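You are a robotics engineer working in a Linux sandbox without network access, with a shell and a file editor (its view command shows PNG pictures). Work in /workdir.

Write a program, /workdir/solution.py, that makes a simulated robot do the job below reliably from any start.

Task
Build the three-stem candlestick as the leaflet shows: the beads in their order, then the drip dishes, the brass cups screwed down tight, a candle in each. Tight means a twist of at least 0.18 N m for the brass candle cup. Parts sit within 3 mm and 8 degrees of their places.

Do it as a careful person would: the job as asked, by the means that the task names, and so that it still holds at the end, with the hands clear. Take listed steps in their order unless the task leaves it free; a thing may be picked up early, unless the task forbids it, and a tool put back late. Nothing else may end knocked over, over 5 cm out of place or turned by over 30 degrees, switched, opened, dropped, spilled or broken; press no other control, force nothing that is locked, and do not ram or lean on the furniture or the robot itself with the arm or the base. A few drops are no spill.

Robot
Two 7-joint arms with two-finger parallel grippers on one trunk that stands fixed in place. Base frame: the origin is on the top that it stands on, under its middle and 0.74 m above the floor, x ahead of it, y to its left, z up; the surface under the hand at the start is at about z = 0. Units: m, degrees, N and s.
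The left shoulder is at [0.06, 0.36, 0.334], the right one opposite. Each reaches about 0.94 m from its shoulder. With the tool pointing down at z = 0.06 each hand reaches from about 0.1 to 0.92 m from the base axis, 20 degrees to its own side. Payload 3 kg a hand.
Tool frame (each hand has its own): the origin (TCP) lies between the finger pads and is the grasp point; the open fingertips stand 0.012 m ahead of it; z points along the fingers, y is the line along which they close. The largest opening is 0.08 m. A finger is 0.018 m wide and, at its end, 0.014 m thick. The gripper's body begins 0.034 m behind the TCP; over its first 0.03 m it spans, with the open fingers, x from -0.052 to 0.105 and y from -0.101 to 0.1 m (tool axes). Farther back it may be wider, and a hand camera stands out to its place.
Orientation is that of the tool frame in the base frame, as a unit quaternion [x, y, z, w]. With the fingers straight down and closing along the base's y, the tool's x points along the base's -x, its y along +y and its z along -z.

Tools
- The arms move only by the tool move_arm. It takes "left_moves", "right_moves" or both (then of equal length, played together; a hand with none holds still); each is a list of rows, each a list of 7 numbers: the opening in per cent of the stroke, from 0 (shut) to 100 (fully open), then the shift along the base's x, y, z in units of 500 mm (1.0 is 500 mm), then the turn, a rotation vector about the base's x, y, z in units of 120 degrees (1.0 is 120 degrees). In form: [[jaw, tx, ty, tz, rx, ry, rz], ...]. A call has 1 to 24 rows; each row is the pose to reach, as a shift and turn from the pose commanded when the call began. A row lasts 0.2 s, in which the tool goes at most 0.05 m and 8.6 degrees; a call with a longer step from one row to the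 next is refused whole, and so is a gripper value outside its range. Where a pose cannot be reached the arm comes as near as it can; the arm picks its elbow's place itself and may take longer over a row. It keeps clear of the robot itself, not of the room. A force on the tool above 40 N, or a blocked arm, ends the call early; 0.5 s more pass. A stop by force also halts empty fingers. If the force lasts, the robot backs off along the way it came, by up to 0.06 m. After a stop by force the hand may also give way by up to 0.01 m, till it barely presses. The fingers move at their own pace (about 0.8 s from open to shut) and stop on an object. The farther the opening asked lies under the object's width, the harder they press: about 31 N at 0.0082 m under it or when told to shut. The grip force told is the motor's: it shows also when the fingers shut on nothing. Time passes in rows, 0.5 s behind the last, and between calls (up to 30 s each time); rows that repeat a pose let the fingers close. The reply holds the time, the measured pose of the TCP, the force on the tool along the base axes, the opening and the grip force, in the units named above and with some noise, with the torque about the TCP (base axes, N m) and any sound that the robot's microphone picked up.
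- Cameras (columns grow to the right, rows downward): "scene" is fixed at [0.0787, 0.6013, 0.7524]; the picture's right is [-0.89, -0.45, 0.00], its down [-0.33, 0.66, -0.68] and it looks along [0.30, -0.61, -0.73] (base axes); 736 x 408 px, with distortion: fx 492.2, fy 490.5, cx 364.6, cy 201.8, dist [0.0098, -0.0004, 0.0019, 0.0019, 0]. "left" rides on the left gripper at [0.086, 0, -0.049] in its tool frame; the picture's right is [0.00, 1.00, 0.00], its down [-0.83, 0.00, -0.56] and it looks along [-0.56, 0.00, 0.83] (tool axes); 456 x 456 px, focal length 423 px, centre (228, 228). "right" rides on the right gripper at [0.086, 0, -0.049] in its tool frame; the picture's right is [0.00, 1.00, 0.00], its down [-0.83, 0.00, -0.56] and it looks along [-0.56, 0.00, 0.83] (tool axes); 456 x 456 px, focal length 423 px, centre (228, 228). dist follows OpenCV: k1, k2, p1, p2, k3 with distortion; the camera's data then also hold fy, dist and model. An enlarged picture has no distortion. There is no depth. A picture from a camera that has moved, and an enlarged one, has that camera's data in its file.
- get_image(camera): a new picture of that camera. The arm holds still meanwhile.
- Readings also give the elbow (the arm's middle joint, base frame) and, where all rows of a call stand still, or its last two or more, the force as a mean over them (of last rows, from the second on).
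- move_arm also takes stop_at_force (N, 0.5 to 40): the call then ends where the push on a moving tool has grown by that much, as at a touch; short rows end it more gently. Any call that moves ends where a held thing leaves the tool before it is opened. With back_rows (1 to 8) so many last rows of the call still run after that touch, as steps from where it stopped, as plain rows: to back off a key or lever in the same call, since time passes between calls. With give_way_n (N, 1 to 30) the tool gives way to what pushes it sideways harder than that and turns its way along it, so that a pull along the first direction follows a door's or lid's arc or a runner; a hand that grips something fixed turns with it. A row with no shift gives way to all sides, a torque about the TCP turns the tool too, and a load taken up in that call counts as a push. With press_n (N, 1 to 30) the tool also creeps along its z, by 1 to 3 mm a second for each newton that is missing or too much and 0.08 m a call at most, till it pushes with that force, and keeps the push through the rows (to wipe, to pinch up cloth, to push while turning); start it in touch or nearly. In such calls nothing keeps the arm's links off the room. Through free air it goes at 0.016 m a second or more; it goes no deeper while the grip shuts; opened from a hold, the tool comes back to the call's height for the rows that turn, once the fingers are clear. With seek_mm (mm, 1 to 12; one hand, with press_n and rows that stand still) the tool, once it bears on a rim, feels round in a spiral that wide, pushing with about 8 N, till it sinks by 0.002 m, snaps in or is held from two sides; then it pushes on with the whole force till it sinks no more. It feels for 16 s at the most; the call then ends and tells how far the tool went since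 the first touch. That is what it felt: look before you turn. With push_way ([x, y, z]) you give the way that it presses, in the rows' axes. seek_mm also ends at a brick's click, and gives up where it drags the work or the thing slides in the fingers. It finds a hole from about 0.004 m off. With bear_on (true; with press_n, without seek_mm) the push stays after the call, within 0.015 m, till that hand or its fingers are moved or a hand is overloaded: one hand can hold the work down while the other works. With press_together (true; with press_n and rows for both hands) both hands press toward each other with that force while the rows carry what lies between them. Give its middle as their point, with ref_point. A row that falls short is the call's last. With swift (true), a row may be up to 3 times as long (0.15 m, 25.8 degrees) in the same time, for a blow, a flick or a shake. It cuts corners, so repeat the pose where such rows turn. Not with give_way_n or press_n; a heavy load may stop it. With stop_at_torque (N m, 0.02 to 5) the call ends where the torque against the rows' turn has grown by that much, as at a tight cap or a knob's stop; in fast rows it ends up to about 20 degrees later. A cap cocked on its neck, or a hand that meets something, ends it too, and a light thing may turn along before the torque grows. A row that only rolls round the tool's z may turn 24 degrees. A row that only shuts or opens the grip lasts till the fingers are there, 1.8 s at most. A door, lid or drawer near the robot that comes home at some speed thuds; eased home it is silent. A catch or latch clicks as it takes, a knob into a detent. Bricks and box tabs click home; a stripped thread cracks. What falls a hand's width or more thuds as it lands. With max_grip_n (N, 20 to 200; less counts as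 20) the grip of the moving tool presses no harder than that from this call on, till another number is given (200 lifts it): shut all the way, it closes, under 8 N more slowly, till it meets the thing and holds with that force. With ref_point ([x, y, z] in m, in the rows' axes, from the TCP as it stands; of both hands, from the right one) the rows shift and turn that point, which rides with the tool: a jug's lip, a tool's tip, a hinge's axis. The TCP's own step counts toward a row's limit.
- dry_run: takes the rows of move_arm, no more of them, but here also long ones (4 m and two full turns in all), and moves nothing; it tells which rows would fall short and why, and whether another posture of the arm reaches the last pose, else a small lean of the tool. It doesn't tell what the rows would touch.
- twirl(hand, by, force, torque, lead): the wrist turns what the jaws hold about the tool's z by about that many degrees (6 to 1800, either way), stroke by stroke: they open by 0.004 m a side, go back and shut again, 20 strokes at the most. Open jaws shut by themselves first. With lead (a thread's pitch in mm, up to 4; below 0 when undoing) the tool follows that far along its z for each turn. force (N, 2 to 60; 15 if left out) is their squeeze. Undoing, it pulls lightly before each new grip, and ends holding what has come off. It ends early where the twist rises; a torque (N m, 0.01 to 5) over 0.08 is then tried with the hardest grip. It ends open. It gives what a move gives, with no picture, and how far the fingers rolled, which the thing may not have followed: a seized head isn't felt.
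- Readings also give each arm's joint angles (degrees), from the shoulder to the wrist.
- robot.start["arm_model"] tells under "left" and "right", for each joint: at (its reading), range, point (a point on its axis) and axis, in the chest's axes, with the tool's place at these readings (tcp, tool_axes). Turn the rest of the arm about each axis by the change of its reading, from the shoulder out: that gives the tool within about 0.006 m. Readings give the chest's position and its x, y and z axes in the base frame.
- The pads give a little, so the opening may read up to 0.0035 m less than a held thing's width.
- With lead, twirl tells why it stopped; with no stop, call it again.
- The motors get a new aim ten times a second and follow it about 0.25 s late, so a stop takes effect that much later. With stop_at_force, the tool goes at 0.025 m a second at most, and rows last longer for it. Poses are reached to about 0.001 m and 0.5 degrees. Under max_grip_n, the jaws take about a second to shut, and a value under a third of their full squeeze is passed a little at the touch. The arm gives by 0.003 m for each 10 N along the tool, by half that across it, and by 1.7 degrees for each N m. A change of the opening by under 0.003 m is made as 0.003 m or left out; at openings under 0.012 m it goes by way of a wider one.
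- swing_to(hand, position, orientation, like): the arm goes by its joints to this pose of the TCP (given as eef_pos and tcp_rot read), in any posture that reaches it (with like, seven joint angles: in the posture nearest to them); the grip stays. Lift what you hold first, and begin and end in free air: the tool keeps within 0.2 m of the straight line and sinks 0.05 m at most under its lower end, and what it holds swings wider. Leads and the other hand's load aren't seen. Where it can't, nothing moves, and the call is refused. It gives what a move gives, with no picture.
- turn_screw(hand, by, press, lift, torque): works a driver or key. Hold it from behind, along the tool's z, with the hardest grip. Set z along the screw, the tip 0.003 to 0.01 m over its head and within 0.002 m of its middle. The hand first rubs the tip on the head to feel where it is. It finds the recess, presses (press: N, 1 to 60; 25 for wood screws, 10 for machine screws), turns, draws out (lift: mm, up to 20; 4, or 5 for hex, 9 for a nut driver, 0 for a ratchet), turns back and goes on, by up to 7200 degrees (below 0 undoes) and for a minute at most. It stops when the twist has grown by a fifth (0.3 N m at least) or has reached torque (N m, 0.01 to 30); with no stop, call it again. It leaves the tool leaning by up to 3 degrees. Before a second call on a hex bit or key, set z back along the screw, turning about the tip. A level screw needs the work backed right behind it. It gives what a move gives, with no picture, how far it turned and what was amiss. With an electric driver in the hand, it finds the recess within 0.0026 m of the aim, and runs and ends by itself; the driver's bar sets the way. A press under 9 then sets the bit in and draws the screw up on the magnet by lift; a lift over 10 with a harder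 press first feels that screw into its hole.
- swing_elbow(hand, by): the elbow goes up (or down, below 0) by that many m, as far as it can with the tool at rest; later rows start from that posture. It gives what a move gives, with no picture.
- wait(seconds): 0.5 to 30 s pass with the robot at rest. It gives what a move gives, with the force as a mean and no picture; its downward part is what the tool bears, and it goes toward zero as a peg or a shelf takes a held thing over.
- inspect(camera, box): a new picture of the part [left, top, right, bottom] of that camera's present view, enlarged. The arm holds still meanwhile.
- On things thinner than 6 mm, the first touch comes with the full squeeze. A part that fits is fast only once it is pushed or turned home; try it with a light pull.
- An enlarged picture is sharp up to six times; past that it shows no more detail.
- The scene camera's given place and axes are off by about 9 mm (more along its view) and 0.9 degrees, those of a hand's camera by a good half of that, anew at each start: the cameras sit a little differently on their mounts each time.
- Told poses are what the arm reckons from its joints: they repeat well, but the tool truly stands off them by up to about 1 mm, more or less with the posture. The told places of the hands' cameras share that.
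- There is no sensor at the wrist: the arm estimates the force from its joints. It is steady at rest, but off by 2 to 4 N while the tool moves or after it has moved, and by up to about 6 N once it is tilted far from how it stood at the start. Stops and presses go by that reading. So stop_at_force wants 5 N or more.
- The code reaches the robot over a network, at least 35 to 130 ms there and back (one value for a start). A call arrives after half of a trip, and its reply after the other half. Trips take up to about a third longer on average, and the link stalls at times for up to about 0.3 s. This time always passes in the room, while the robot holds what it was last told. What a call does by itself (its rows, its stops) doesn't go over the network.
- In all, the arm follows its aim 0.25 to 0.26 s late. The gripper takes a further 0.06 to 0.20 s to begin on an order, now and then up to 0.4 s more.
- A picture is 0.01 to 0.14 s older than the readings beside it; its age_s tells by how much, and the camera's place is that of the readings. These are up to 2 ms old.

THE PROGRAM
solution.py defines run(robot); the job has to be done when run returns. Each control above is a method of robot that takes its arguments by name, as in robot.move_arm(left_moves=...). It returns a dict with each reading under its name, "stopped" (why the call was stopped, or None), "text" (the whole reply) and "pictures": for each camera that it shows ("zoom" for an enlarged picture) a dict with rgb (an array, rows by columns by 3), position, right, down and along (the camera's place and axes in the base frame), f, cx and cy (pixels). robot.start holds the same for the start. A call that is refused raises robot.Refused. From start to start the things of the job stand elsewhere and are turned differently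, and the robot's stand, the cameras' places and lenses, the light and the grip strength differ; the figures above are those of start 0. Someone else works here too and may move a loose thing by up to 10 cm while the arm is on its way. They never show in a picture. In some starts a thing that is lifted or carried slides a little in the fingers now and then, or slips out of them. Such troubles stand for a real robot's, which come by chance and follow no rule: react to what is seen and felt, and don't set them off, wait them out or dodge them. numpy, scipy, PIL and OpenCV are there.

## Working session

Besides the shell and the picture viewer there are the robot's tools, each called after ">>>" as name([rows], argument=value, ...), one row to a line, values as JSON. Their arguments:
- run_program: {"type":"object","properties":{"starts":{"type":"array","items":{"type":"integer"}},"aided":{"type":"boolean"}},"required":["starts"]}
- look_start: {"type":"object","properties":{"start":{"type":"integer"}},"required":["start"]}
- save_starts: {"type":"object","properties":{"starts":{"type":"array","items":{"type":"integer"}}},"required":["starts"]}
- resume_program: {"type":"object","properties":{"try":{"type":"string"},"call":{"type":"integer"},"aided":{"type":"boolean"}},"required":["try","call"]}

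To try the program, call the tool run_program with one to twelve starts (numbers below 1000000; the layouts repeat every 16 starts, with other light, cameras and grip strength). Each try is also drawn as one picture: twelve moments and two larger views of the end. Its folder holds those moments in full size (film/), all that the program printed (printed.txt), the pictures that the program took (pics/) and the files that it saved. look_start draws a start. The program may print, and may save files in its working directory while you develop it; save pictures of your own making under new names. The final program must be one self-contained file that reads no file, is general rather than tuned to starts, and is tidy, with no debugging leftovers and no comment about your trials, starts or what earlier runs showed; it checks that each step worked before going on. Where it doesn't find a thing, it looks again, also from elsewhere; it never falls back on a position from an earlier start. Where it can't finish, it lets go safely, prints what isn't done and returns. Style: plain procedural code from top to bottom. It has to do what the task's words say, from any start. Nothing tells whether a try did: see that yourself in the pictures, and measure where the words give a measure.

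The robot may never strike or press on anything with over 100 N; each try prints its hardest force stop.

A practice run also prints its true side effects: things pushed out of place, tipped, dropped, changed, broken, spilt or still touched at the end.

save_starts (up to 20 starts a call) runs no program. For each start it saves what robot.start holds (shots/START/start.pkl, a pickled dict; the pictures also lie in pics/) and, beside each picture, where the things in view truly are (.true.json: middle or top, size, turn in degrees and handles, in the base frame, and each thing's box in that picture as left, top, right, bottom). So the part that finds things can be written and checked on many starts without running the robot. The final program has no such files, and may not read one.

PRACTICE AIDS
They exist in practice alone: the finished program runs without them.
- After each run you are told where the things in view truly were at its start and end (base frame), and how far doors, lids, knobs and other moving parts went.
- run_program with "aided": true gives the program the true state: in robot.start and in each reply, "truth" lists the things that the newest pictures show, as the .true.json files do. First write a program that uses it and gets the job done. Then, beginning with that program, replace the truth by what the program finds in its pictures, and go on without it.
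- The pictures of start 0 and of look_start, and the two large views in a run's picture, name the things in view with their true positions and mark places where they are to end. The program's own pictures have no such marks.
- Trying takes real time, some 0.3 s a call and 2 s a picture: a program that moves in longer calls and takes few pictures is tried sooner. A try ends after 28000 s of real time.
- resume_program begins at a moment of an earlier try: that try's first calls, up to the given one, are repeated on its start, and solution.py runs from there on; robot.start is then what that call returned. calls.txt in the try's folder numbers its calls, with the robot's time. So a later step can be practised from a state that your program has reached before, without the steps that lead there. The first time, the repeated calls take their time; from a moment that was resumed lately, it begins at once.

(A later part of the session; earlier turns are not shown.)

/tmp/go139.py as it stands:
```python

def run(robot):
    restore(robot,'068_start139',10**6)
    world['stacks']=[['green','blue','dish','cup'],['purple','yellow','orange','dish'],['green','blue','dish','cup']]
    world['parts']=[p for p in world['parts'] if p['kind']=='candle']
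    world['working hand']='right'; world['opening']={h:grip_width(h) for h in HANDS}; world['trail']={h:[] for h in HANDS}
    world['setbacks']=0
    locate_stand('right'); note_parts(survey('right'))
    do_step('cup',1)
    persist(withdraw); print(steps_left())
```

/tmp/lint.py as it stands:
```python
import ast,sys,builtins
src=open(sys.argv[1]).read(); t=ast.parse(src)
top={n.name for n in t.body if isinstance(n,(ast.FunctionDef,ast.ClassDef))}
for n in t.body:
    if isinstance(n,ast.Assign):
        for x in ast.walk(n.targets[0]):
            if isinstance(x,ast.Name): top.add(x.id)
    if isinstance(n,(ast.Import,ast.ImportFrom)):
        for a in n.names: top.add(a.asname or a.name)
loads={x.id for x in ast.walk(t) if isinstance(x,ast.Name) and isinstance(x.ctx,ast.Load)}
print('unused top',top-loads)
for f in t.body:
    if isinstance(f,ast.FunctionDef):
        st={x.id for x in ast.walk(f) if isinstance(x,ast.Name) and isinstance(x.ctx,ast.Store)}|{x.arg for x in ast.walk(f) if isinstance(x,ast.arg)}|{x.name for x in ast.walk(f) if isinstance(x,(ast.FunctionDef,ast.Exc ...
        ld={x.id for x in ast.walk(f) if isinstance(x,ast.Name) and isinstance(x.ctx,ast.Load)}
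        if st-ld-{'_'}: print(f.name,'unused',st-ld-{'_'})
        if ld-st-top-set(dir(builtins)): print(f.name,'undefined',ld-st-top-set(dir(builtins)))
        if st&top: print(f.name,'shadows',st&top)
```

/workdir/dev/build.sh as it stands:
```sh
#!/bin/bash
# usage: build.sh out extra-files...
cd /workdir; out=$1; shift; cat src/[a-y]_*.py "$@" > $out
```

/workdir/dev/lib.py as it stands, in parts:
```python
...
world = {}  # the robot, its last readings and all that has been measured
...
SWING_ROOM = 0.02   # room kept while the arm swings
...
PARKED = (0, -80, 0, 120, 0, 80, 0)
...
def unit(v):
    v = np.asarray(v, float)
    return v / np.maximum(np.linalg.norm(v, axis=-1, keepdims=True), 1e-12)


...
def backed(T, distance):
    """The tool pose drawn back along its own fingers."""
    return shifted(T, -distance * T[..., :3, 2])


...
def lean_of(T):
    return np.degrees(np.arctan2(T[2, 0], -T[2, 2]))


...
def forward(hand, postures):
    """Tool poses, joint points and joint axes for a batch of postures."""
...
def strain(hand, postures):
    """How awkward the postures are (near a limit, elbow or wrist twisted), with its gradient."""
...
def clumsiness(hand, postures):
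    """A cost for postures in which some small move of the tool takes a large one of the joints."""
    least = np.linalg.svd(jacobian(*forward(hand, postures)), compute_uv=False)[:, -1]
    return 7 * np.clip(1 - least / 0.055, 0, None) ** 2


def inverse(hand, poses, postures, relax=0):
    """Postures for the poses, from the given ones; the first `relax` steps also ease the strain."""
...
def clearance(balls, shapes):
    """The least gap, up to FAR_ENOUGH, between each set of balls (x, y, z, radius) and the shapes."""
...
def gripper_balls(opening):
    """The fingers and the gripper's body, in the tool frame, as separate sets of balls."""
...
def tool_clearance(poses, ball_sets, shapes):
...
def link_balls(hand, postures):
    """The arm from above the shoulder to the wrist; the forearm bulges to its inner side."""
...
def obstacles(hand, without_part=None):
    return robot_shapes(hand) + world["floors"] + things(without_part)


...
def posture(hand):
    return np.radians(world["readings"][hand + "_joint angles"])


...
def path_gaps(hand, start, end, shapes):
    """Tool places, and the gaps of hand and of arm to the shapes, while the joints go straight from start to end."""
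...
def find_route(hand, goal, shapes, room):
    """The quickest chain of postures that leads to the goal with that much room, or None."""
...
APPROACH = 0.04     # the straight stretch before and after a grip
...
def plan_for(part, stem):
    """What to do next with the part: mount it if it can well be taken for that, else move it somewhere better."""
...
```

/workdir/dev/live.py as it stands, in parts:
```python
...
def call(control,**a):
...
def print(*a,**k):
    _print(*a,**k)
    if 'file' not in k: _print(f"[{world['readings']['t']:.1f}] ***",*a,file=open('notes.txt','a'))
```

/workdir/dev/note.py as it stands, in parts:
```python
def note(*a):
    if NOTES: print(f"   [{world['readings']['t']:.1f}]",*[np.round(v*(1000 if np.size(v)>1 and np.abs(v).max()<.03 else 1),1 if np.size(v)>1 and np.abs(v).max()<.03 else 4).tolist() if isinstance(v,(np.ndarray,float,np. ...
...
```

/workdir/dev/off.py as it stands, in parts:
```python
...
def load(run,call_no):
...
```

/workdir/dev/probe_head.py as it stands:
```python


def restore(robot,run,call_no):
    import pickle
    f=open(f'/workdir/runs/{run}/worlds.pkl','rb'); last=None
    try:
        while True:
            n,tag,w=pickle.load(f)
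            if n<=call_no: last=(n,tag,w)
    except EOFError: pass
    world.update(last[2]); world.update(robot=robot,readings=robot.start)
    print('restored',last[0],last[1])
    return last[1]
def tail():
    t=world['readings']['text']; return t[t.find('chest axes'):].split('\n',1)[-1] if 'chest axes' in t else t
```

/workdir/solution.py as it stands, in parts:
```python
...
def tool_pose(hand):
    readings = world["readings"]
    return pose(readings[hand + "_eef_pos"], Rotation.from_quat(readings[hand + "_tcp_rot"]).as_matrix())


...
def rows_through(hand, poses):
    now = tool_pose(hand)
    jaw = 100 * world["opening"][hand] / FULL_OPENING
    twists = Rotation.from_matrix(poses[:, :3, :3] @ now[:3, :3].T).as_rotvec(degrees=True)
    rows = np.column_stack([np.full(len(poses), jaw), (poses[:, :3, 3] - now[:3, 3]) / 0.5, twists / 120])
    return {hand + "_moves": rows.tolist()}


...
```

```bash
cd /workdir; cat > /tmp/p5.py <<'EOF'
exec(open('/workdir/dev/off.py').read())
load('069_start139',23)
R=world['readings']; R['left_joint angles']=list(PARKED); R['left_grip_width']=.04
R['right_joint angles']=[61.7, 22.8, 18.1, 128.4, -3.5, 16.2, -19.3]; R['right_grip_width']=.0393
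world['parts']=[p for p in world['parts'] if p['kind']=='candle']
part={'kind':'cup','centre':np.array([0.141, 0.2852, 0.0134]),'axis':unit([0.4811, -0.8767, 0]),'sure':True}; world['parts'].append(part)
print(np.degrees(world['arms']['right']['range']).T)
p=plan_for(part,1); c,T,q=p['picks'][0]; print(p['hand'],c,T,np.degrees(q),strain('right',q[None])[0],clumsiness('right',q[None]))
near,_=inverse('right',backed(T,APPROACH)[None],[q]); print(backed(T,APPROACH)[:3,3],np.degrees(near))
sh=obstacles('right')
route=find_route('right',near[0],sh,SWING_ROOM) or find_route('right',near[0],sh,SWING_ROOM/2.5)
a=posture('right')
for b in route:
    pl,g=path_gaps('right',a,b,sh); print(np.degrees(b)); print(np.column_stack([pl,g,clumsiness('right',np.linspace(a,b,len(pl)))])[::3]); a=b
for qq in ([38.0, 30.9, 39.8, 133.1, 41.0, 11.0, 4.7],[35.3, 44.4, 43.5, 125.6, 62.2, 6.8, 19.3]):
    qq=np.radians(qq); TT=forward('right',qq)[0]; print(TT[0],lean_of(TT[0]),[tool_clearance(TT,[b],world['floors']) for b in gripper_balls(.039)],clearance(link_balls('right',qq[None]),sh))
EOF
python3 /tmp/p5.py
```

```text
[[-164.  -99. -164.    6. -164.  -33. -209.]
 [ 164.   99.  164.  174.  164.  179.  119.]]
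right 8.456161097748739 [[-0.28   0.866 -0.415  0.149]
 [ 0.484  0.5    0.718  0.271]
 [ 0.829  0.    -0.559  0.023]
 [ 0.     0.     0.     1.   ]] [ 11.796  75.001  60.079 127.933   3.916 -14.712  89.506] [0.333] [0.]
[0.166 0.243 0.045] [[ 11.796  75.001  60.079 127.933   3.916 -14.712  89.506]]
[ 22.904  38.596  49.222 135.894   1.204   7.034  34.35 ]
[[0.152 0.224 0.126 0.016 0.03  0.   ]
 [0.153 0.22  0.118 0.022 0.03  0.   ]
 [0.155 0.215 0.11  0.028 0.03  0.   ]
 [0.156 0.211 0.103 0.03  0.03  0.   ]
 [0.156 0.206 0.096 0.028 0.03  0.   ]
 [0.157 0.202 0.09  0.025 0.03  0.   ]
 [0.157 0.198 0.085 0.023 0.03  0.   ]
 [0.157 0.195 0.081 0.021 0.03  0.   ]
 [0.157 0.192 0.077 0.019 0.03  0.   ]
 [0.157 0.189 0.074 0.018 0.03  0.   ]
 [0.157 0.186 0.072 0.017 0.03  0.   ]
 [0.157 0.184 0.071 0.017 0.03  0.   ]
 [0.157 0.182 0.07  0.018 0.03  0.   ]
 [0.157 0.18  0.07  0.02  0.03  0.   ]
 [0.157 0.179 0.071 0.023 0.03  0.   ]
 [0.158 0.178 0.073 0.026 0.03  0.   ]
 [0.158 0.178 0.075 0.03  0.03  0.   ]]
[ 11.796  75.001  60.079 127.933   3.916 -14.712  89.506]
[[0.159 0.178 0.076 0.03  0.03  0.   ]
 [0.157 0.182 0.072 0.027 0.03  0.   ]
 [0.155 0.187 0.069 0.024 0.03  0.   ]
 [0.153 0.192 0.066 0.024 0.03  0.   ]
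 [0.152 0.197 0.063 0.025 0.03  0.   ]
 [0.151 0.202 0.06  0.028 0.03  0.   ]
 [0.15  0.206 0.058 0.025 0.03  0.   ]
 [0.15  0.211 0.056 0.024 0.03  0.   ]
 [0.151 0.215 0.054 0.024 0.03  0.   ]
 [0.151 0.22  0.053 0.025 0.03  0.   ]
 [0.153 0.224 0.051 0.026 0.03  0.   ]
 [0.154 0.228 0.05  0.025 0.03  0.   ]
 [0.156 0.232 0.049 0.022 0.03  0.   ]
 [0.159 0.236 0.048 0.018 0.03  0.   ]
 [0.162 0.239 0.046 0.015 0.03  0.   ]
 [0.166 0.243 0.045 0.011 0.03  0.   ]]
[[-0.863 -0.364 -0.35   0.159]
 [-0.481  0.803  0.351  0.178]
 [ 0.153  0.471 -0.869  0.077]
 [ 0.     0.     0.     1.   ]] 10.008632219689154 [array([0.03]), array([0.03]), array([0.03]), array([0.03])] [0.03]
[[-0.841  0.338 -0.422  0.155]
 [ 0.13   0.884  0.448  0.194]
 [ 0.525  0.322 -0.788  0.026]
 [ 0.     0.     0.     1.   ]] 33.66497663490412 [array([0.]), array([0.007]), array([0.012]), array([0.03])] [0.03]
```

```bash
cd /workdir; cat > dev/dry.py <<'EOF'

_move=move
def move(hand,poses,**o):
    import inspect
    if inspect.stack()[1].function=='follow':
        t=call('dry_run',**rows_through(hand,poses))['text']
        s=_move(hand,poses,**o); miss=np.linalg.norm((tool_pose(hand)-poses[-1])[:3,3])
        if 'fall short' in t or s or miss>.004: note('DRY',len(poses),t.replace('\n',' ')[:600],'=>',s and s[:60],miss)
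        return s
    return _move(hand,poses,**o)
EOF
cat >> /tmp/go139.py <<'EOF'
_sd=set_down
def set_down(h,o):
    _sd(h,o); raise SystemExit
EOF
dev/build.sh solution.py dev/note.py dev/live.py dev/probe_head.py dev/dry.py /tmp/go139.py
```

```text
(no output)
```

>>> resume_program(try="067_start139", call=843)

```text
start 139: the program ran to its end; ended at 1581 s after 106 calls; force stops 1, the hardest at 40 N; side effects: none; picture: runs/070_start139/film.png
truly, at the start (base frame, m): green barrel bead middle [0.447, 0.251, 0.029], turned 31.0 degrees; blue round bead middle [0.469, -0.101, 0.028], turned -121.0 degrees; drip dish middle [0.209, 0.04, 0.017], turned 40.0 degrees; purple spindle bead middle [0.486, 0.075, 0.028], turned -176.0 degrees; yellow drum bead middle [0.32, -0.368, 0.027], turned 178.0 degrees; orange disc bead middle [0.354, 0.221, 0.023], turned -168.0 degrees; drip dish middle [0.232, -0.095, 0.02], turned -12.0 degrees; green barrel bead middle [0.417, -0.268, 0.029], turned 49.0 degrees; blue round bead middle [0.397, 0.149, 0.028], turned 117.0 degrees; drip dish middle [0.184, -0.26, 0.008], turned 91.0 degrees; red candle middle [0.28, -0.225, 0.053], turned -90.0 degrees; red candle middle [0.28, -0.275, 0.053], turned -90.0 degrees; red candle middle [0.28, -0.325, 0.053], turned -90.0 degrees; brass candle cup middle [0.291, 0.13, 0.026], turned 137.0 degrees; brass candle cup middle [0.259, 0.184, 0.026], turned 169.0 degrees; candlestick leaflet middle [0.625, -0.06, 0.133], turned -91.0 degrees
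truly, at the end (base frame, m): green barrel bead middle [0.384, 0.039, 0.059], turned -19.0 degrees; blue round bead middle [0.384, -0.141, 0.092], turned 89.0 degrees; drip dish middle [0.383, 0.039, 0.116], turned 4.0 degrees; purple spindle bead middle [0.384, -0.051, 0.058], turned 174.0 degrees; yellow drum bead middle [0.384, -0.05, 0.089], turned 159.0 degrees; orange disc bead middle [0.384, -0.05, 0.115], turned 33.0 degrees; drip dish middle [0.384, -0.14, 0.116], turned -122.0 degrees; green barrel bead middle [0.384, -0.14, 0.059], turned 80.0 degrees; blue round bead middle [0.384, 0.039, 0.092], turned 128.0 degrees; drip dish middle [0.384, -0.051, 0.134], turned -32.0 degrees; red candle middle [0.28, -0.225, 0.053], turned -90.0 degrees; red candle middle [0.28, -0.275, 0.053], turned -90.0 degrees; red candle middle [0.28, -0.325, 0.053], turned -90.0 degrees; brass candle cup middle [0.384, 0.039, 0.131], turned 58.0 degrees; brass candle cup middle [0.384, -0.141, 0.131], turned 83.0 degrees; brass candle cup middle [0.372, 0.17, 0.026], turned 109.0 degrees
restored 230 ('advance', 'cup', 1)
cup for stem 2: the right arm was stopped on its way: stopped in row 9 (right hand): the force on the tool passed its limit at 40 N (the readings are from after the stop); the commanded pose is now the measured one
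```

```bash
cd /workdir; grep "DRY\|plan\|grip" runs/070_start139/notes.txt | cut -c1-800; n=$(grep -n "passed its limit" runs/070_start139/moves.txt | head -1 | cut -d: -f1); sed -n "$((n-3)),$((n+1))p" runs/070_start139/moves.txt | cut -c1-200; grep -n "left" runs/070_start139/moves.txt | tail -n 32 | head -n 14 | cut -c1-200
```

```text
   [1434.4] plan cup [0.1411, 0.285, 0.0134] [0.4844, -0.8748, -0.0] right -34.0 -0.0179 8.87 None
   [1472.0] DRY 15 every row is in reach => stopped in row 9 (right hand): the force on the tool passed  0.0587
   [1504.6] plan cup [0.1411, 0.285, 0.0134] [0.4844, -0.8748, -0.0] left -34.0 -0.0179 8.9633 None
   [1558.6] grip 0.0277 [-0.1, 0.2, 0.0]
32 1433.3 move_arm right [0.1519, 0.2235, 0.126] [61.7, 22.7, 18.0, 128.5, -4.2, 16.2, -18.3] 0.0542 [-1.5, -0.6, 0.1] None 
36 1465.8 move_arm right [0.1519, 0.2234, 0.126] [61.6, 22.7, 18.2, 128.5, -4.1, 16.3, -18.4] 0.0393 [-1.5, -0.7, -0.2] None 
38 1469.6 move_arm right [0.1574, 0.1778, 0.0773] [39.7, 30.1, 38.3, 133.0, 42.1, 12.0, 4.3] 0.0393 [-1.0, -0.9, 0.2] None 
40 1472.0 move_arm right [0.1568, 0.1878, 0.0258] [37.4, 42.2, 40.7, 126.6, 58.2, 8.5, 21.3] 0.0393 [-0.9, -1.0, 3.4] stopped in row 9 (right hand): the force on the tool passed its limit at 40 N (the
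42 1475.8 move_arm right [0.1815, 0.1628, 0.0745] [32.1, 31.4, 41.9, 132.7, 58.0, 15.2, 23.1] 0.0393 [-0.3, -0.1, -1.0] None 
29:78 1545.5 move_arm left [0.4266, 0.3601, 0.4478] [1.7, -35.0, -1.2, 135.0, -0.8, 80.0, -112.8] 0.0395 [0.0, 0.6, 0.5] None 
30:79 1546.3 move_arm left [0.4266, 0.3602, 0.4479] [1.7, -35.0, -1.3, 135.0, -0.7, 80.0, -112.9] 0.0395 [-0.1, 0.6, 0.4] None 
31:80 1550.0 swing_to left [0.1759, 0.2382, 0.0495] [37.9, 16.4, 12.2, 158.5, -11.0, 60.8, 0.6] 0.0395 [-0.7, -1.4, -0.1] None ('LIKE', [39.2, 16.3, 11.1, 158.4, -10.5, 60.7, 0.4])
32:82 1550.9 move_arm left [0.1657, 0.2426, 0.0456] [38.9, 17.4, 12.4, 159.2, -11.1, 60.2, 3.6] 0.0395 [-1.2, -2.8, -1.0] None 
33:83 1551.7 move_arm left [0.1655, 0.2417, 0.0458] [38.9, 17.4, 12.5, 159.1, -11.0, 60.3, 3.6] 0.0395 [-1.4, -2.2, -1.1] None 
34:88 1554.2 move_arm left [0.1644, 0.2456, 0.0417] [38.9, 18.4, 12.2, 159.2, -11.7, 59.7, 3.6] 0.0395 [-1.4, -2.3, -0.7] None 
35:89 1557.2 move_arm left [0.1498, 0.2714, 0.0227] [38.7, 21.3, 10.4, 162.8, -14.6, 53.1, 5.6] 0.0395 [-2.4, -1.2, -1.2] None 
36:90 1558.6 move_arm left [0.1499, 0.2712, 0.0227] [38.7, 21.2, 10.4, 162.8, -14.6, 53.1, 5.6] 0.0277 [-2.6, -1.1, -1.1] None 
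37:91 1560.2 move_arm left [0.1667, 0.2427, 0.0457] [38.6, 17.4, 12.6, 159.2, -11.3, 60.2, 3.6] 0.0277 [-2.4, -1.4, -3.0] None 
38:93 1562.1 move_arm left [0.1743, 0.2376, 0.049] [37.8, 17.2, 12.0, 157.8, -9.9, 61.7, 4.3] 0.0277 [-2.2, -2.3, -2.0] None 
39:95 1564.4 move_arm left [0.2915, 0.1825, 0.1331] [27.0, 12.3, 3.9, 139.6, 9.2, 81.5, 14.0] 0.0277 [-0.2, -1.9, -1.9] None 
40:97 1567.1 move_arm left [0.4178, 0.184, 0.2778] [15.8, 7.4, -4.4, 121.6, 27.5, 101.3, 24.9] 0.0277 [1.4, -1.6, -0.6] None 
41:98 1568.3 swing_to left [0.4177, 0.1836, 0.2773] [7.7, 7.4, 4.1, 121.7, 26.9, 100.7, 25.6] 0.0277 [2.1, -1.1, -0.1] None ('LIKE', [4.1, 7.5, 7.9, 121.7, 26.6, 100.5, 26.0])
42:100 1571.4 move_arm left [0.4179, 0.1838, 0.0571] [6.2, 32.9, 7.3, 122.3, 25.2, 76.1, 17.3] 0.0277 [1.5, 0.0, -0.9] None 
```

```bash
cd /workdir; python3 - <<'EOF'
import re,ast,glob,numpy as np
rows=[]
for f in sorted(glob.glob('runs/06[345]_start*/moves.txt')):
    for l in open(f):
        m=re.match(r'(\d+) (\S+) (\S+) (\w+) (\[.*?\]) (\[.*?\]) (\S+) (\[.*?\]) (.*)',l)
        q=ast.literal_eval(m.group(6)); rows.append((f.split('/')[1],float(m.group(2)),m.group(3),m.group(4),ast.literal_eval(m.group(5)),q))
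q6=np.array([r[5][5] for r in rows]); print(len(q6),np.histogram(q6,[-40,-10,0,5,10,15,20,30,50,200])[0])
last=None
for r in rows:
    if r[5][5]<12:
        if not last or last[0]!=r[0] or r[1]-last[1]>15: print(r)
        last=r
EOF
```

```text
12489 [  50   23   64  122  286  381 1369 6043 4151]
('063_start100', 239.1, 'swing_to', 'left', [0.1823, -0.1873, 0.1247], [66.3, 18.5, 9.7, 135.1, -9.1, 11.9, 4.0])
('063_start100', 543.5, 'swing_to', 'left', [0.3747, 0.2205, 0.0676], [23.4, 5.6, 0.4, 165.1, -0.3, 9.2, -145.8])
('063_start100', 617.6, 'move_arm', 'left', [0.2242, -0.0179, 0.0288], [59.5, 20.0, 4.6, 151.3, -10.8, 8.9, -75.4])
('063_start100', 800.4, 'swing_to', 'left', [0.2199, 0.0825, 0.1971], [-4.2, -19.7, 45.3, 157.4, -125.8, -28.4, 107.1])
('063_start100', 1270.0, 'swing_to', 'right', [0.2444, 0.1687, 0.0657], [54.4, 31.7, 19.5, 138.3, 19.8, -19.2, -30.2])
('063_start101', 359.8, 'move_arm', 'left', [0.4507, 0.2215, 0.0334], [17.2, 19.2, 1.6, 151.2, -3.0, 9.9, -108.0])
('063_start101', 390.4, 'swing_to', 'left', [0.348, 0.1382, 0.0725], [35.7, 6.4, 1.7, 162.1, -1.0, 11.2, -81.6])
('063_start101', 518.3, 'swing_to', 'right', [0.5188, -0.3667, 0.0564], [-7.3, 21.7, 5.3, 153.8, -1.1, -15.2, -5.7])
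('063_start101', 609.0, 'swing_to', 'left', [0.3751, 0.22, 0.0672], [24.9, 5.8, -0.8, 165.1, 0.6, 8.9, -86.4])
('063_start101', 656.8, 'move_arm', 'left', [0.2682, -0.0349, 0.0283], [57.1, 22.7, 3.7, 145.3, -6.9, 11.9, 37.4])
('063_start101', 1006.6, 'swing_to', 'right', [0.2366, 0.1943, 0.1939], [13.9, 20.8, 55.0, 137.7, -7.9, 4.3, -26.9])
('063_start102', 413.4, 'swing_to', 'right', [0.3982, -0.2206, 0.0725], [23.4, 6.6, -0.8, 161.6, 1.4, 11.8, -38.5])
('063_start102', 485.8, 'swing_to', 'right', [0.4157, -0.3154, 0.0715], [10.0, 6.2, -2.5, 162.7, 1.2, 11.4, -93.8])
('063_start102', 1104.1, 'move_arm', 'right', [0.2299, 0.2248, 0.0671], [56.7, 33.5, 12.0, 123.9, -36.8, 4.6, 23.4])
('063_start103', 337.4, 'move_arm', 'left', [0.4312, 0.2949, 0.0687], [9.7, 8.5, 0.0, 159.6, -2.0, 11.6, 1.2])
('063_start103', 481.6, 'swing_to', 'right', [0.3913, -0.2021, 0.0724], [25.7, 6.7, -0.2, 161.4, 0.1, 11.8, 25.3])
('063_start103', 661.6, 'move_arm', 'right', [0.1668, 0.0318, 0.0283], [49.0, 21.5, 18.0, 150.4, -37.0, 11.2, -47.6])
('063_start103', 874.9, 'swing_to', 'right', [0.102, 0.1818, 0.0542], [37.5, 40.3, 35.9, 124.7, -113.6, 6.5, 73.9])
('063_start103', 1131.4, 'move_arm', 'left', [0.221, -0.0079, 0.068], [107.5, 15.0, -41.3, 154.2, -54.2, 10.5, 119.9])
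('063_start103', 1365.9, 'swing_to', 'right', [0.2458, 0.2483, 0.1364], [50.9, 27.7, 20.5, 126.0, -6.4, 1.8, -16.0])
('063_start103', 1724.9, 'move_arm', 'left', [0.2309, -0.2717, 0.0734], [58.7, 37.2, 15.7, 115.8, 3.2, 10.2, -33.1])
('063_start94', 495.1, 'move_arm', 'left', [0.449, 0.1691, 0.0326], [24.9, 20.8, 0.9, 147.7, -2.3, 11.8, -112.1])
('063_start94', 676.0, 'move_arm', 'right', [0.2874, -0.0386, 0.0285], [47.4, 18.7, 4.6, 154.4, -12.1, 7.1, 43.6])
('063_start94', 877.2, 'move_arm', 'right', [0.4097, -0.2185, 0.0694], [27.5, 8.5, -6.8, 160.1, -14.4, 9.8, 74.1])
('063_start95', 339.1, 'move_arm', 'left', [0.448, 0.3691, 0.0335], [-3.9, 17.1, 2.8, 155.8, 4.6, 7.3, -107.0])
('063_start95', 789.5, 'move_arm', 'left', [0.2708, -0.0222, 0.0292], [56.1, 21.8, 5.1, 147.1, 9.9, 11.1, 83.1])
('063_start96', 332.0, 'move_arm', 'left', [0.4348, 0.3185, 0.0691], [5.0, 8.4, 1.2, 159.6, -0.2, 11.9, -123.6])
('063_start96', 367.5, 'swing_to', 'left', [0.3614, 0.1711, 0.0724], [31.0, 5.6, 1.0, 163.3, -0.2, 11.1, -87.7])
('063_start96', 620.4, 'move_arm', 'left', [0.2757, 0.0493, 0.0636], [44.9, 10.0, 8.6, 158.9, -6.9, 11.6, 29.8])
('063_start96', 1294.0, 'move_arm', 'left', [0.2521, 0.0016, 0.0395], [54.2, 17.5, 5.3, 153.1, -11.0, 9.3, -60.1])
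('063_start97', 358.2, 'move_arm', 'left', [0.4374, 0.2446, 0.0335], [15.2, 17.6, 1.2, 154.9, -2.0, 7.4, 28.4])
('063_start97', 396.1, 'move_arm', 'left', [0.3924, 0.1315, 0.0332], [31.1, 18.3, 2.4, 153.3, -3.7, 8.4, -13.0])
('063_start97', 549.6, 'swing_to', 'left', [0.3751, 0.2209, 0.0672], [24.8, 5.7, -0.8, 165.0, 0.4, 9.4, 33.6])
('063_start98', 661.3, 'swing_to', 'right', [0.4154, -0.3131, 0.0716], [8.6, 6.1, -1.0, 162.7, 0.1, 11.3, 57.5])
('063_start98', 748.2, 'move_arm', 'right', [0.2364, -0.0001, 0.0289], [57.0, 19.2, 4.4, 153.3, -10.8, 7.5, 51.9])
('063_start98', 1066.3, 'move_arm', 'right', [0.2946, 0.2106, 0.0655], [107.2, 40.9, -36.9, 122.9, -7.1, 7.6, 67.4])
('063_start99', 328.4, 'move_arm', 'left', [0.4424, 0.2346, 0.0335], [16.9, 18.2, 0.9, 153.3, -0.7, 8.9, 38.5])
('063_start99', 595.1, 'move_arm', 'right', [0.4459, -0.3655, 0.0662], [0.7, 9.9, -1.2, 158.0, 1.3, 11.8, -131.6])
('063_start99', 669.7, 'swing_to', 'right', [0.2699, -0.05, 0.0682], [51.1, 8.4, 4.0, 159.9, -4.1, 11.7, 18.9])
('063_start99', 1136.1, 'swing_to', 'right', [0.3089, 0.2101, 0.0676], [65.6, 33.2, 0.1, 123.7, -5.7, 3.1, 6.8])
('064_start104', 588.2, 'move_arm', 'right', [0.4423, -0.3549, 0.0321], [0.1, 17.0, 0.6, 156.8, 0.0, 6.3, -129.4])
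('064_start104', 741.6, 'move_arm', 'right', [0.4548, -0.368, 0.0321], [-1.8, 17.9, 0.5, 154.8, -0.3, 7.1, -131.3])
('064_start105', 421.1, 'move_arm', 'left', [0.3747, 0.1404, 0.0675], [31.5, 9.5, 2.9, 158.5, -1.8, 11.6, 6.4])
('064_start105', 587.4, 'swing_to', 'left', [0.3752, 0.2198, 0.0671], [27.4, 5.8, -2.9, 164.9, 1.5, 9.4, 43.0])
('064_start106', 328.0, 'move_arm', 'right', [0.4726, -0.2635, 0.0333], [12.4, 19.9, 0.6, 149.7, -0.8, 10.4, -26.2])
('064_start106', 495.3, 'move_arm', 'right', [0.4988, -0.1134, 0.0603], [18.1, 24.0, 5.7, 133.3, -108.6, 11.8, -55.0])
('064_start106', 524.7, 'move_arm', 'right', [0.4458, 0.1518, 0.0717], [51.2, 35.8, 7.2, 115.7, 62.8, 4.1, 101.5])
('064_start106', 638.9, 'move_arm', 'right', [0.4758, -0.3286, 0.0318], [4.2, 19.6, 0.2, 150.6, 0.6, 10.2, 23.7])
('064_start106', 815.4, 'swing_to', 'right', [0.2279, -0.0346, 0.0682], [60.2, 7.6, 2.0, 161.5, -2.7, 10.7, 44.6])
('064_start106', 1460.7, 'swing_to', 'right', [0.1759, 0.2203, 0.0747], [65.5, 31.1, 15.9, 131.5, 21.4, -7.5, -37.2])
('064_start107', 307.0, 'move_arm', 'right', [0.4164, -0.2685, 0.074], [14.2, 6.5, 0.0, 161.3, -1.2, 11.9, -14.5])
('064_start107', 1384.2, 'swing_to', 'right', [0.1767, 0.2364, 0.059], [59.3, 35.9, 20.0, 128.3, 11.0, -8.0, -35.4])
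('064_start108', 365.1, 'move_arm', 'left', [0.4408, 0.2591, 0.0338], [14.0, 17.5, 0.6, 155.0, -1.1, 7.5, 5.3])
('064_start108', 401.5, 'move_arm', 'left', [0.3734, 0.1405, 0.0672], [29.4, 9.5, 4.7, 158.6, -3.8, 11.5, -22.1])
('064_start108', 668.8, 'move_arm', 'left', [0.2222, -0.0465, 0.0276], [63.6, 22.1, 3.2, 146.8, -7.8, 11.3, 14.3])
('064_start109', 391.1, 'swing_to', 'left', [0.4005, 0.2701, 0.0732], [17.5, 5.1, -2.3, 164.0, 1.7, 10.9, 43.7])
('064_start109', 573.2, 'swing_to', 'left', [0.2736, -0.1036, 0.1413], [57.2, 9.9, 6.7, 145.0, -11.0, 10.5, 14.2])
('064_start109', 838.8, 'swing_to', 'right', [0.1938, -0.1205, 0.0909], [113.9, 15.3, -66.9, 156.1, -129.9, -20.3, -182.0])
('064_start109', 1589.5, 'swing_to', 'right', [0.229, 0.2055, 0.1651], [46.6, 18.4, 21.8, 131.4, -48.9, 9.1, 48.5])
('064_start109', 1983.4, 'move_arm', 'left', [0.2309, -0.2722, 0.0727], [58.3, 37.4, 15.9, 115.5, 1.8, 10.8, -32.1])
('064_start110', 784.4, 'move_arm', 'right', [0.2882, -0.0384, 0.0284], [46.2, 18.8, 5.6, 154.4, -11.5, 7.0, 42.8])
('064_start110', 1012.9, 'move_arm', 'right', [0.2541, -0.0037, 0.0301], [58.7, 19.1, 1.9, 152.7, -3.5, 8.1, -57.5])
('064_start111', 338.0, 'move_arm', 'left', [0.4497, 0.3687, 0.0334], [-1.5, 17.3, 0.9, 155.4, 5.4, 7.8, -98.0])
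('064_start111', 1432.3, 'move_arm', 'right', [0.2527, 0.0595, 0.0758], [53.4, 15.7, 11.2, 147.5, 4.8, 11.9, -61.4])
('064_start112', 340.7, 'move_arm', 'left', [0.4328, 0.3186, 0.0336], [5.3, 16.2, 0.8, 158.2, -0.5, 5.7, -63.4])
('064_start112', 372.9, 'swing_to', 'left', [0.3611, 0.1714, 0.0721], [29.3, 5.7, 2.3, 163.4, -2.1, 10.7, -86.2])
('064_start112', 628.2, 'move_arm', 'left', [0.2748, 0.0487, 0.0638], [45.5, 9.9, 8.1, 158.9, -7.4, 11.4, 31.0])
('064_start113', 351.7, 'move_arm', 'left', [0.4374, 0.2455, 0.0338], [16.9, 17.6, -0.2, 154.9, -1.5, 7.5, -1.9])
('064_start113', 391.2, 'move_arm', 'left', [0.3921, 0.1316, 0.032], [32.4, 18.6, 1.5, 153.4, -1.9, 7.7, -44.3])
('064_start113', 632.7, 'swing_to', 'left', [0.3748, 0.2204, 0.0675], [26.9, 5.7, -2.5, 165.2, 1.8, 9.0, -107.2])
('064_start114', 677.3, 'swing_to', 'right', [0.4165, -0.3123, 0.0717], [8.4, 6.2, -0.6, 162.5, 0.2, 11.5, 57.5])
('064_start114', 765.2, 'move_arm', 'right', [0.2367, -0.0001, 0.0284], [56.7, 19.3, 4.6, 153.1, -11.8, 8.0, 52.9])
('064_start115', 286.7, 'swing_to', 'left', [0.1868, -0.1828, 0.1271], [64.3, 17.9, 11.1, 135.9, -8.7, 11.8, 2.8])
('064_start115', 318.4, 'move_arm', 'left', [0.4429, 0.2363, 0.0338], [15.4, 18.1, 1.7, 153.5, -4.0, 8.3, -109.1])
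('064_start115', 665.7, 'move_arm', 'right', [0.4456, -0.3635, 0.0309], [-0.6, 17.5, 0.1, 156.1, -0.2, 6.6, 39.7])
('064_start115', 741.5, 'swing_to', 'right', [0.2693, -0.05, 0.0684], [50.7, 8.4, 4.4, 160.0, -3.9, 11.4, 38.7])
('064_start115', 1236.0, 'swing_to', 'right', [0.307, 0.2048, 0.0642], [69.8, 35.2, -2.9, 128.5, 1.8, -13.7, 1.9])
('065_start105', 408.1, 'move_arm', 'left', [0.3738, 0.1403, 0.0318], [30.9, 17.1, 2.4, 156.6, -7.3, 6.4, 10.5])
('065_start105', 563.6, 'swing_to', 'left', [0.3749, 0.2196, 0.0674], [27.7, 5.8, -3.2, 164.9, 1.0, 9.4, 43.4])
('065_start114', 674.0, 'swing_to', 'right', [0.4159, -0.3116, 0.0715], [10.1, 6.2, -2.0, 162.6, 1.8, 11.4, 56.4])
('065_start114', 759.8, 'move_arm', 'right', [0.2355, 0.0003, 0.0288], [56.0, 19.2, 5.3, 153.1, -12.3, 8.1, 53.1])
('065_start114', 1117.1, 'swing_to', 'right', [0.2439, 0.164, 0.0674], [83.9, 27.6, -9.4, 136.3, 16.5, -2.8, -1.0])
('065_start114', 1174.2, 'move_arm', 'right', [0.2509, 0.0062, 0.0399], [53.0, 18.0, 7.0, 151.9, -10.5, 10.1, 49.9])
```

```bash
cd /workdir && cat dev/final.sh && dev/final.sh && python3 /tmp/lint.py solution.py; awk 'length>120' solution.py; grep -c "note(\|truth" solution.py; wc -l solution.py; diff dev/solution_066.py solution.py
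```

```text
#!/bin/bash
# final build: the source without the notes
cd /workdir; cat src/[a-y]_*.py | grep -vE '^\s*(note\(|truth_)' | python3 -c "
import sys,re
s=sys.stdin.read()
s=re.sub(r'\n{4,}','\n\n\n',s)
s=re.sub(r'\n+(# -{3,})',r'\n\n\n\1',s)
open('${1:-solution.py}','w').write(s.rstrip()+'\n')"
unused top {'run'}
0
2025 solution.py
1275a1276
> PAD_CORNER = (-0.006, 0, 0.008)  # the spot on the pads that is lowest when the hand leans far over
1472a1474,1481
> def holds(name):
>     """The ways to hold a part: how far along its axis, where on the pads, and how unsure such a hold is."""
>     leeway, middle = GRIP_LEEWAY.get(name, 0.3 * KINDS[name]["height"]), grip_depth(name) * UP
>     near_ends = {side * 0.75 * GRIP_LEEWAY.get(name, 0) for side in (-1, 1)}
>     return ([(share * leeway, middle, share ** 2) for share in (-1, -0.5, 0, 0.5, 1)]
>             + [(0, SHALLOW_GRIP * UP, 2)] + [(along, np.array(PAD_CORNER), 4) for along in near_ends])
> 
> 
1477c1486
<     turns = np.array([tool_rotation(yaw, lean) for yaw in range(0, 360, 4) for lean in range(-36, 53, 4)])
---
>     turns = np.array([tool_rotation(yaw, lean) for yaw in range(0, 360, 4) for lean in range(-36, 57, 4)])
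1482,1486c1491,1495
<     for along, shallow in ((-1, 0), (-0.5, 0), (0, 0), (0.5, 0), (1, 0), (0, 1)):
<         depth = SHALLOW_GRIP if shallow else grip_depth(part["kind"])
<         off_middle = along * GRIP_LEEWAY.get(part["kind"], 0.3 * shape["height"]) * (axis @ turns) * (1, 0, 1)
<         poses += [pose(part["centre"], R) @ pose(off - depth * UP) for R, off in zip(turns, off_middle)]
<         costs += list(along ** 2 + 2 * shallow + askew)
---
>     for along, on_pads, unsure in holds(part["kind"]):
>         middles = on_pads - along * (axis @ turns) * (1, 0, 1)
>         poses += [pose(part["centre"], R) @ pose(-middle) for R, middle in zip(turns, middles)]
>         by_the_ends = (lengthwise > 0.6) * (np.abs(middles[:, 0]) / 0.003) ** 2
>         costs += list(unsure + askew + by_the_ends)
```

```bash
cd /workdir && cp solution.py dev/solution_071.py && grep -n "^def \|^# ---" solution.py | head -200
```

```text
54:def kind(colour, outline, circles, rounding=1, either_way=False, shown_from=-100):
101:# ------------------------------------------------------------------ geometry
103:def unit(v):
108:def angle_between(a, b):
112:def bearing(direction):
116:def pose(position=(0, 0, 0), rotation=np.eye(3)):
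122:def turn(axis, degrees):
126:def shifted(T, shift):
132:def backed(T, distance):
137:def raised(T, distance):
141:def apply(T, points):
145:def upright_to(axis):
151:def tool_rotation(yaw, lean=0.0):
156:def lean_of(T):
160:# ---------------------------------------------------------------- kinematics
162:def read_arm(start, hand):
171:def forward(hand, postures):
187:def strain(hand, postures):
196:def jacobian(T, points, axes):
201:def clumsiness(hand, postures):
207:def inverse(hand, poses, postures, relax=0):
226:def first_guesses(hand, poses):
246:# ---------------------------------------------------------------- collisions
248:def box(T, half, rounding=0.0):
252:def cylinder(centre, axis, radius, half_length, rounding=0.0):
256:def capsule(a, b, radius):
261:def distance_to(shape, points):
270:def clearance(balls, shapes):
283:def box_skin(low, high, step, margin):
291:def gripper_balls(opening):
305:def part_balls(name, grip):
312:def tool_clearance(poses, ball_sets, shapes):
322:def link_balls(hand, postures):
334:def robot_shapes(hand, other_parked=False):
350:def hand_clearance(poses, ball_sets, shapes):
357:def part_shape(part):
362:def things(without_part=None, without_stem=None):
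368:def obstacles(hand, without_part=None):
372:def postures_for(hand, stages, shapes):
390:# ----------------------------------------------------------------- the stand
392:def stack_top(names):
397:def on_stem(stem, height):
401:def seat(name, stem):
407:def steps_left():
411:def crown(stem):
419:def stand_base():
423:def stand_shapes(without_stem=None):
434:# -------------------------------------------------------------------- motion
436:def call(control, **arguments):
447:def tool_pose(hand):
452:def posture(hand):
456:def grip_width(hand):
460:def rows_through(hand, poses):
468:def move(hand, poses, **options):
473:def is_at(hand, T, within=0.0035):
477:def line(start, end, step):
485:def slide(hand, T, step=0.02, **options):
489:def set_jaws(hand, opening, **options):
494:def carried_balls(hand):
500:def path_gaps(hand, start, end, shapes):
509:def leg_is_clear(leg, route_ends, room):
518:def waypoints(hand, start, goal):
531:def find_route(hand, goal, shapes, room):
554:def follow(hand, q):
574:def is_plain(places):
580:def swing(hand, q):
589:def carry(hand, q):
599:def go_leg(hand, q, shapes):
613:def travel(hand, goal):
626:def take_turn(hand):
638:# ------------------------------------------------------------------ pictures
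640:def picture(hand, region=None):
650:def steady_picture(hand):
655:def camera_pose(view):
659:def project(view, points):
665:def rays(view, pixels):
670:def at_height(view, pixels, height):
676:def in_sight(view, points):
688:def region_about(view, point, reach):
698:def close_up(view, point, reach):
703:def crop(view, point, reach):
711:def look_at(hand, target, distance, wish):
730:def looking(direction):
735:def unlike(views):
745:# ------------------------------------------------------------ fitting shapes
750:def tints(rgb, blur):
756:def likeness(tint, colour):
766:def across(axes):
772:def fan(axes, count):
778:def outline_points(shape, centres, axes, eye):
799:def edge_points(shape, centres, axes, eye):
813:def find_edges(view, layers, points, normals, reach):
832:def fit(name, views, centres, axes, give, reaches, shown_from=None, floor=-1.0):
870:# ------------------------------------------- finding the stand and the room
872:def patches(view, colour, radius):
882:def around(point, reach, step):
887:def sight_crown(wide, stem, reach):
898:def stand_through(stems, first, last):
905:def stand_guesses(view):
919:def see_stand(wide, stems):
934:def locate_stand(hand, stem_in_doubt=None):
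944:def adjust_camera(hand, sightings):
960:def calibrate(hand):
978:def top_map(views, heights):
994:def find_outline(layer, points, allowed, depth_inside):
1011:def room_about(board, leaflet, leaflet_half_width):
1020:def measure_room(views):
1034:# --------------------------------------------------------- finding the parts
1036:def floor_at(points):
1044:def depth_below(name, axes):
1051:def axis_guesses(name):
1059:def kinds_of(colour):
1063:def best_fit(colour, views, guess, height_give, reaches):
1076:def along_ray(name, view, pixel):
1085:def is_hidden(view, point, shapes):
1091:def find_parts(views):
1114:def resting_near(name, centre):
1123:def socket_evidence(views, part):
1139:def settle(part):
1151:def least_score(name):
1156:def measure(colour, views, centre):
1171:def facing(axis):
1176:def study(hand, part):
1192:def far_hand(point):
1197:def survey(hand, farther_places=(), direction=-UP):
1206:def colour_of(part):
1210:def doubt(part):
1214:def forget(part):
1218:def namesakes(part, parts, reach):
1224:def note_parts(views):
1233:def is_spurious(part):
1241:def study_new_parts():
1258:def search(name):
1270:# ------------------------------------------------------------------ planning
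1286:def grip_depth(name):
1291:def grip_for(name, slant):
1298:def slant_of(grip):
1302:def lying_lean(grip):
1307:def open_width(name, grip):
1311:def spun(centre, axis):
1316:def times_tried(hand, poses):
1325:def clear_of_floors(poses, ball_sets, margin=0.0):
1335:def usable(hand, part, opening, poses, extra_cost=0.0, stem=None):
1357:def dearer(options, extra_cost):
1361:def picks(hand, part, grip):
1368:def release_height(name, stem, grip):
1373:def roll_room(hand, q):
1379:def mountings(hand, part, grip, stem):
1387:def free_spots(part, hands):
1405:def set_downs(hand, part, grip, lean, spots):
1416:def stand_ups(hand, part, grip, spots):
1426:def handy_lies(part, spots):
1438:def cheapest(starts, goals):
1451:def starts_with(part, slants):
1456:def plan_mounting(part, stem):
1462:def plan_standing(part, spots):
1467:def plan_laying(part, spots):
1474:def holds(name):
1482:def plan_shifting(part, spots):
1504:def plan_dragging(part):
1523:def plan_moving(part, spots):
1533:def plan_for(part, stem):
1543:def plan_clearing(part, stem, cost_as_is):
1562:# ------------------------------------------------------------------ handling
1564:def checked(stopped, doing):
1569:def can_slide(hand, T):
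1573:def go_near(hand, options, offset):
1585:def last_look(hand, part):
1597:def reach_for(hand, part, opening, options):
1610:def drag(hand, part, options):
1618:def grasp(hand, part, grip, options):
1631:def is_held():
1636:def check_grip():
1641:def lift(hand, way, distance=APPROACH):
1646:def part_with():
1653:def let_go(hand):
1660:def set_down(hand, options):
1671:# ----------------------------------------------------------- work on a stem
1673:def sight_dish(wide, places, give):
1679:def shows_dish(wide, stem):
1683:def line_up(hand, stem):
1695:def sink(hand, height):
1702:def feel_in(hand):
1709:def roll(hand, degrees, **options):
1715:def enter(hand, name, T, way_down):
1734:def is_caught(hand, stem):
1748:def put_on(hand, stem, options):
1763:def screw_down(hand):
1773:def unscrew(hand):
1782:def rise_on_stem(hand, name, stem):
1798:def is_home(name, rise):
1802:def confirm(hand, name, stem):
1809:def review(hand, stem):
1816:def mount(hand, stem, options):
1831:# ------------------------------------------------------------------- the job
1833:def get_bearings():
1853:def next_move(name, stem):
1876:def advance(name, stem):
1893:def get_clear(hand):
1906:def put_down(hand):
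```

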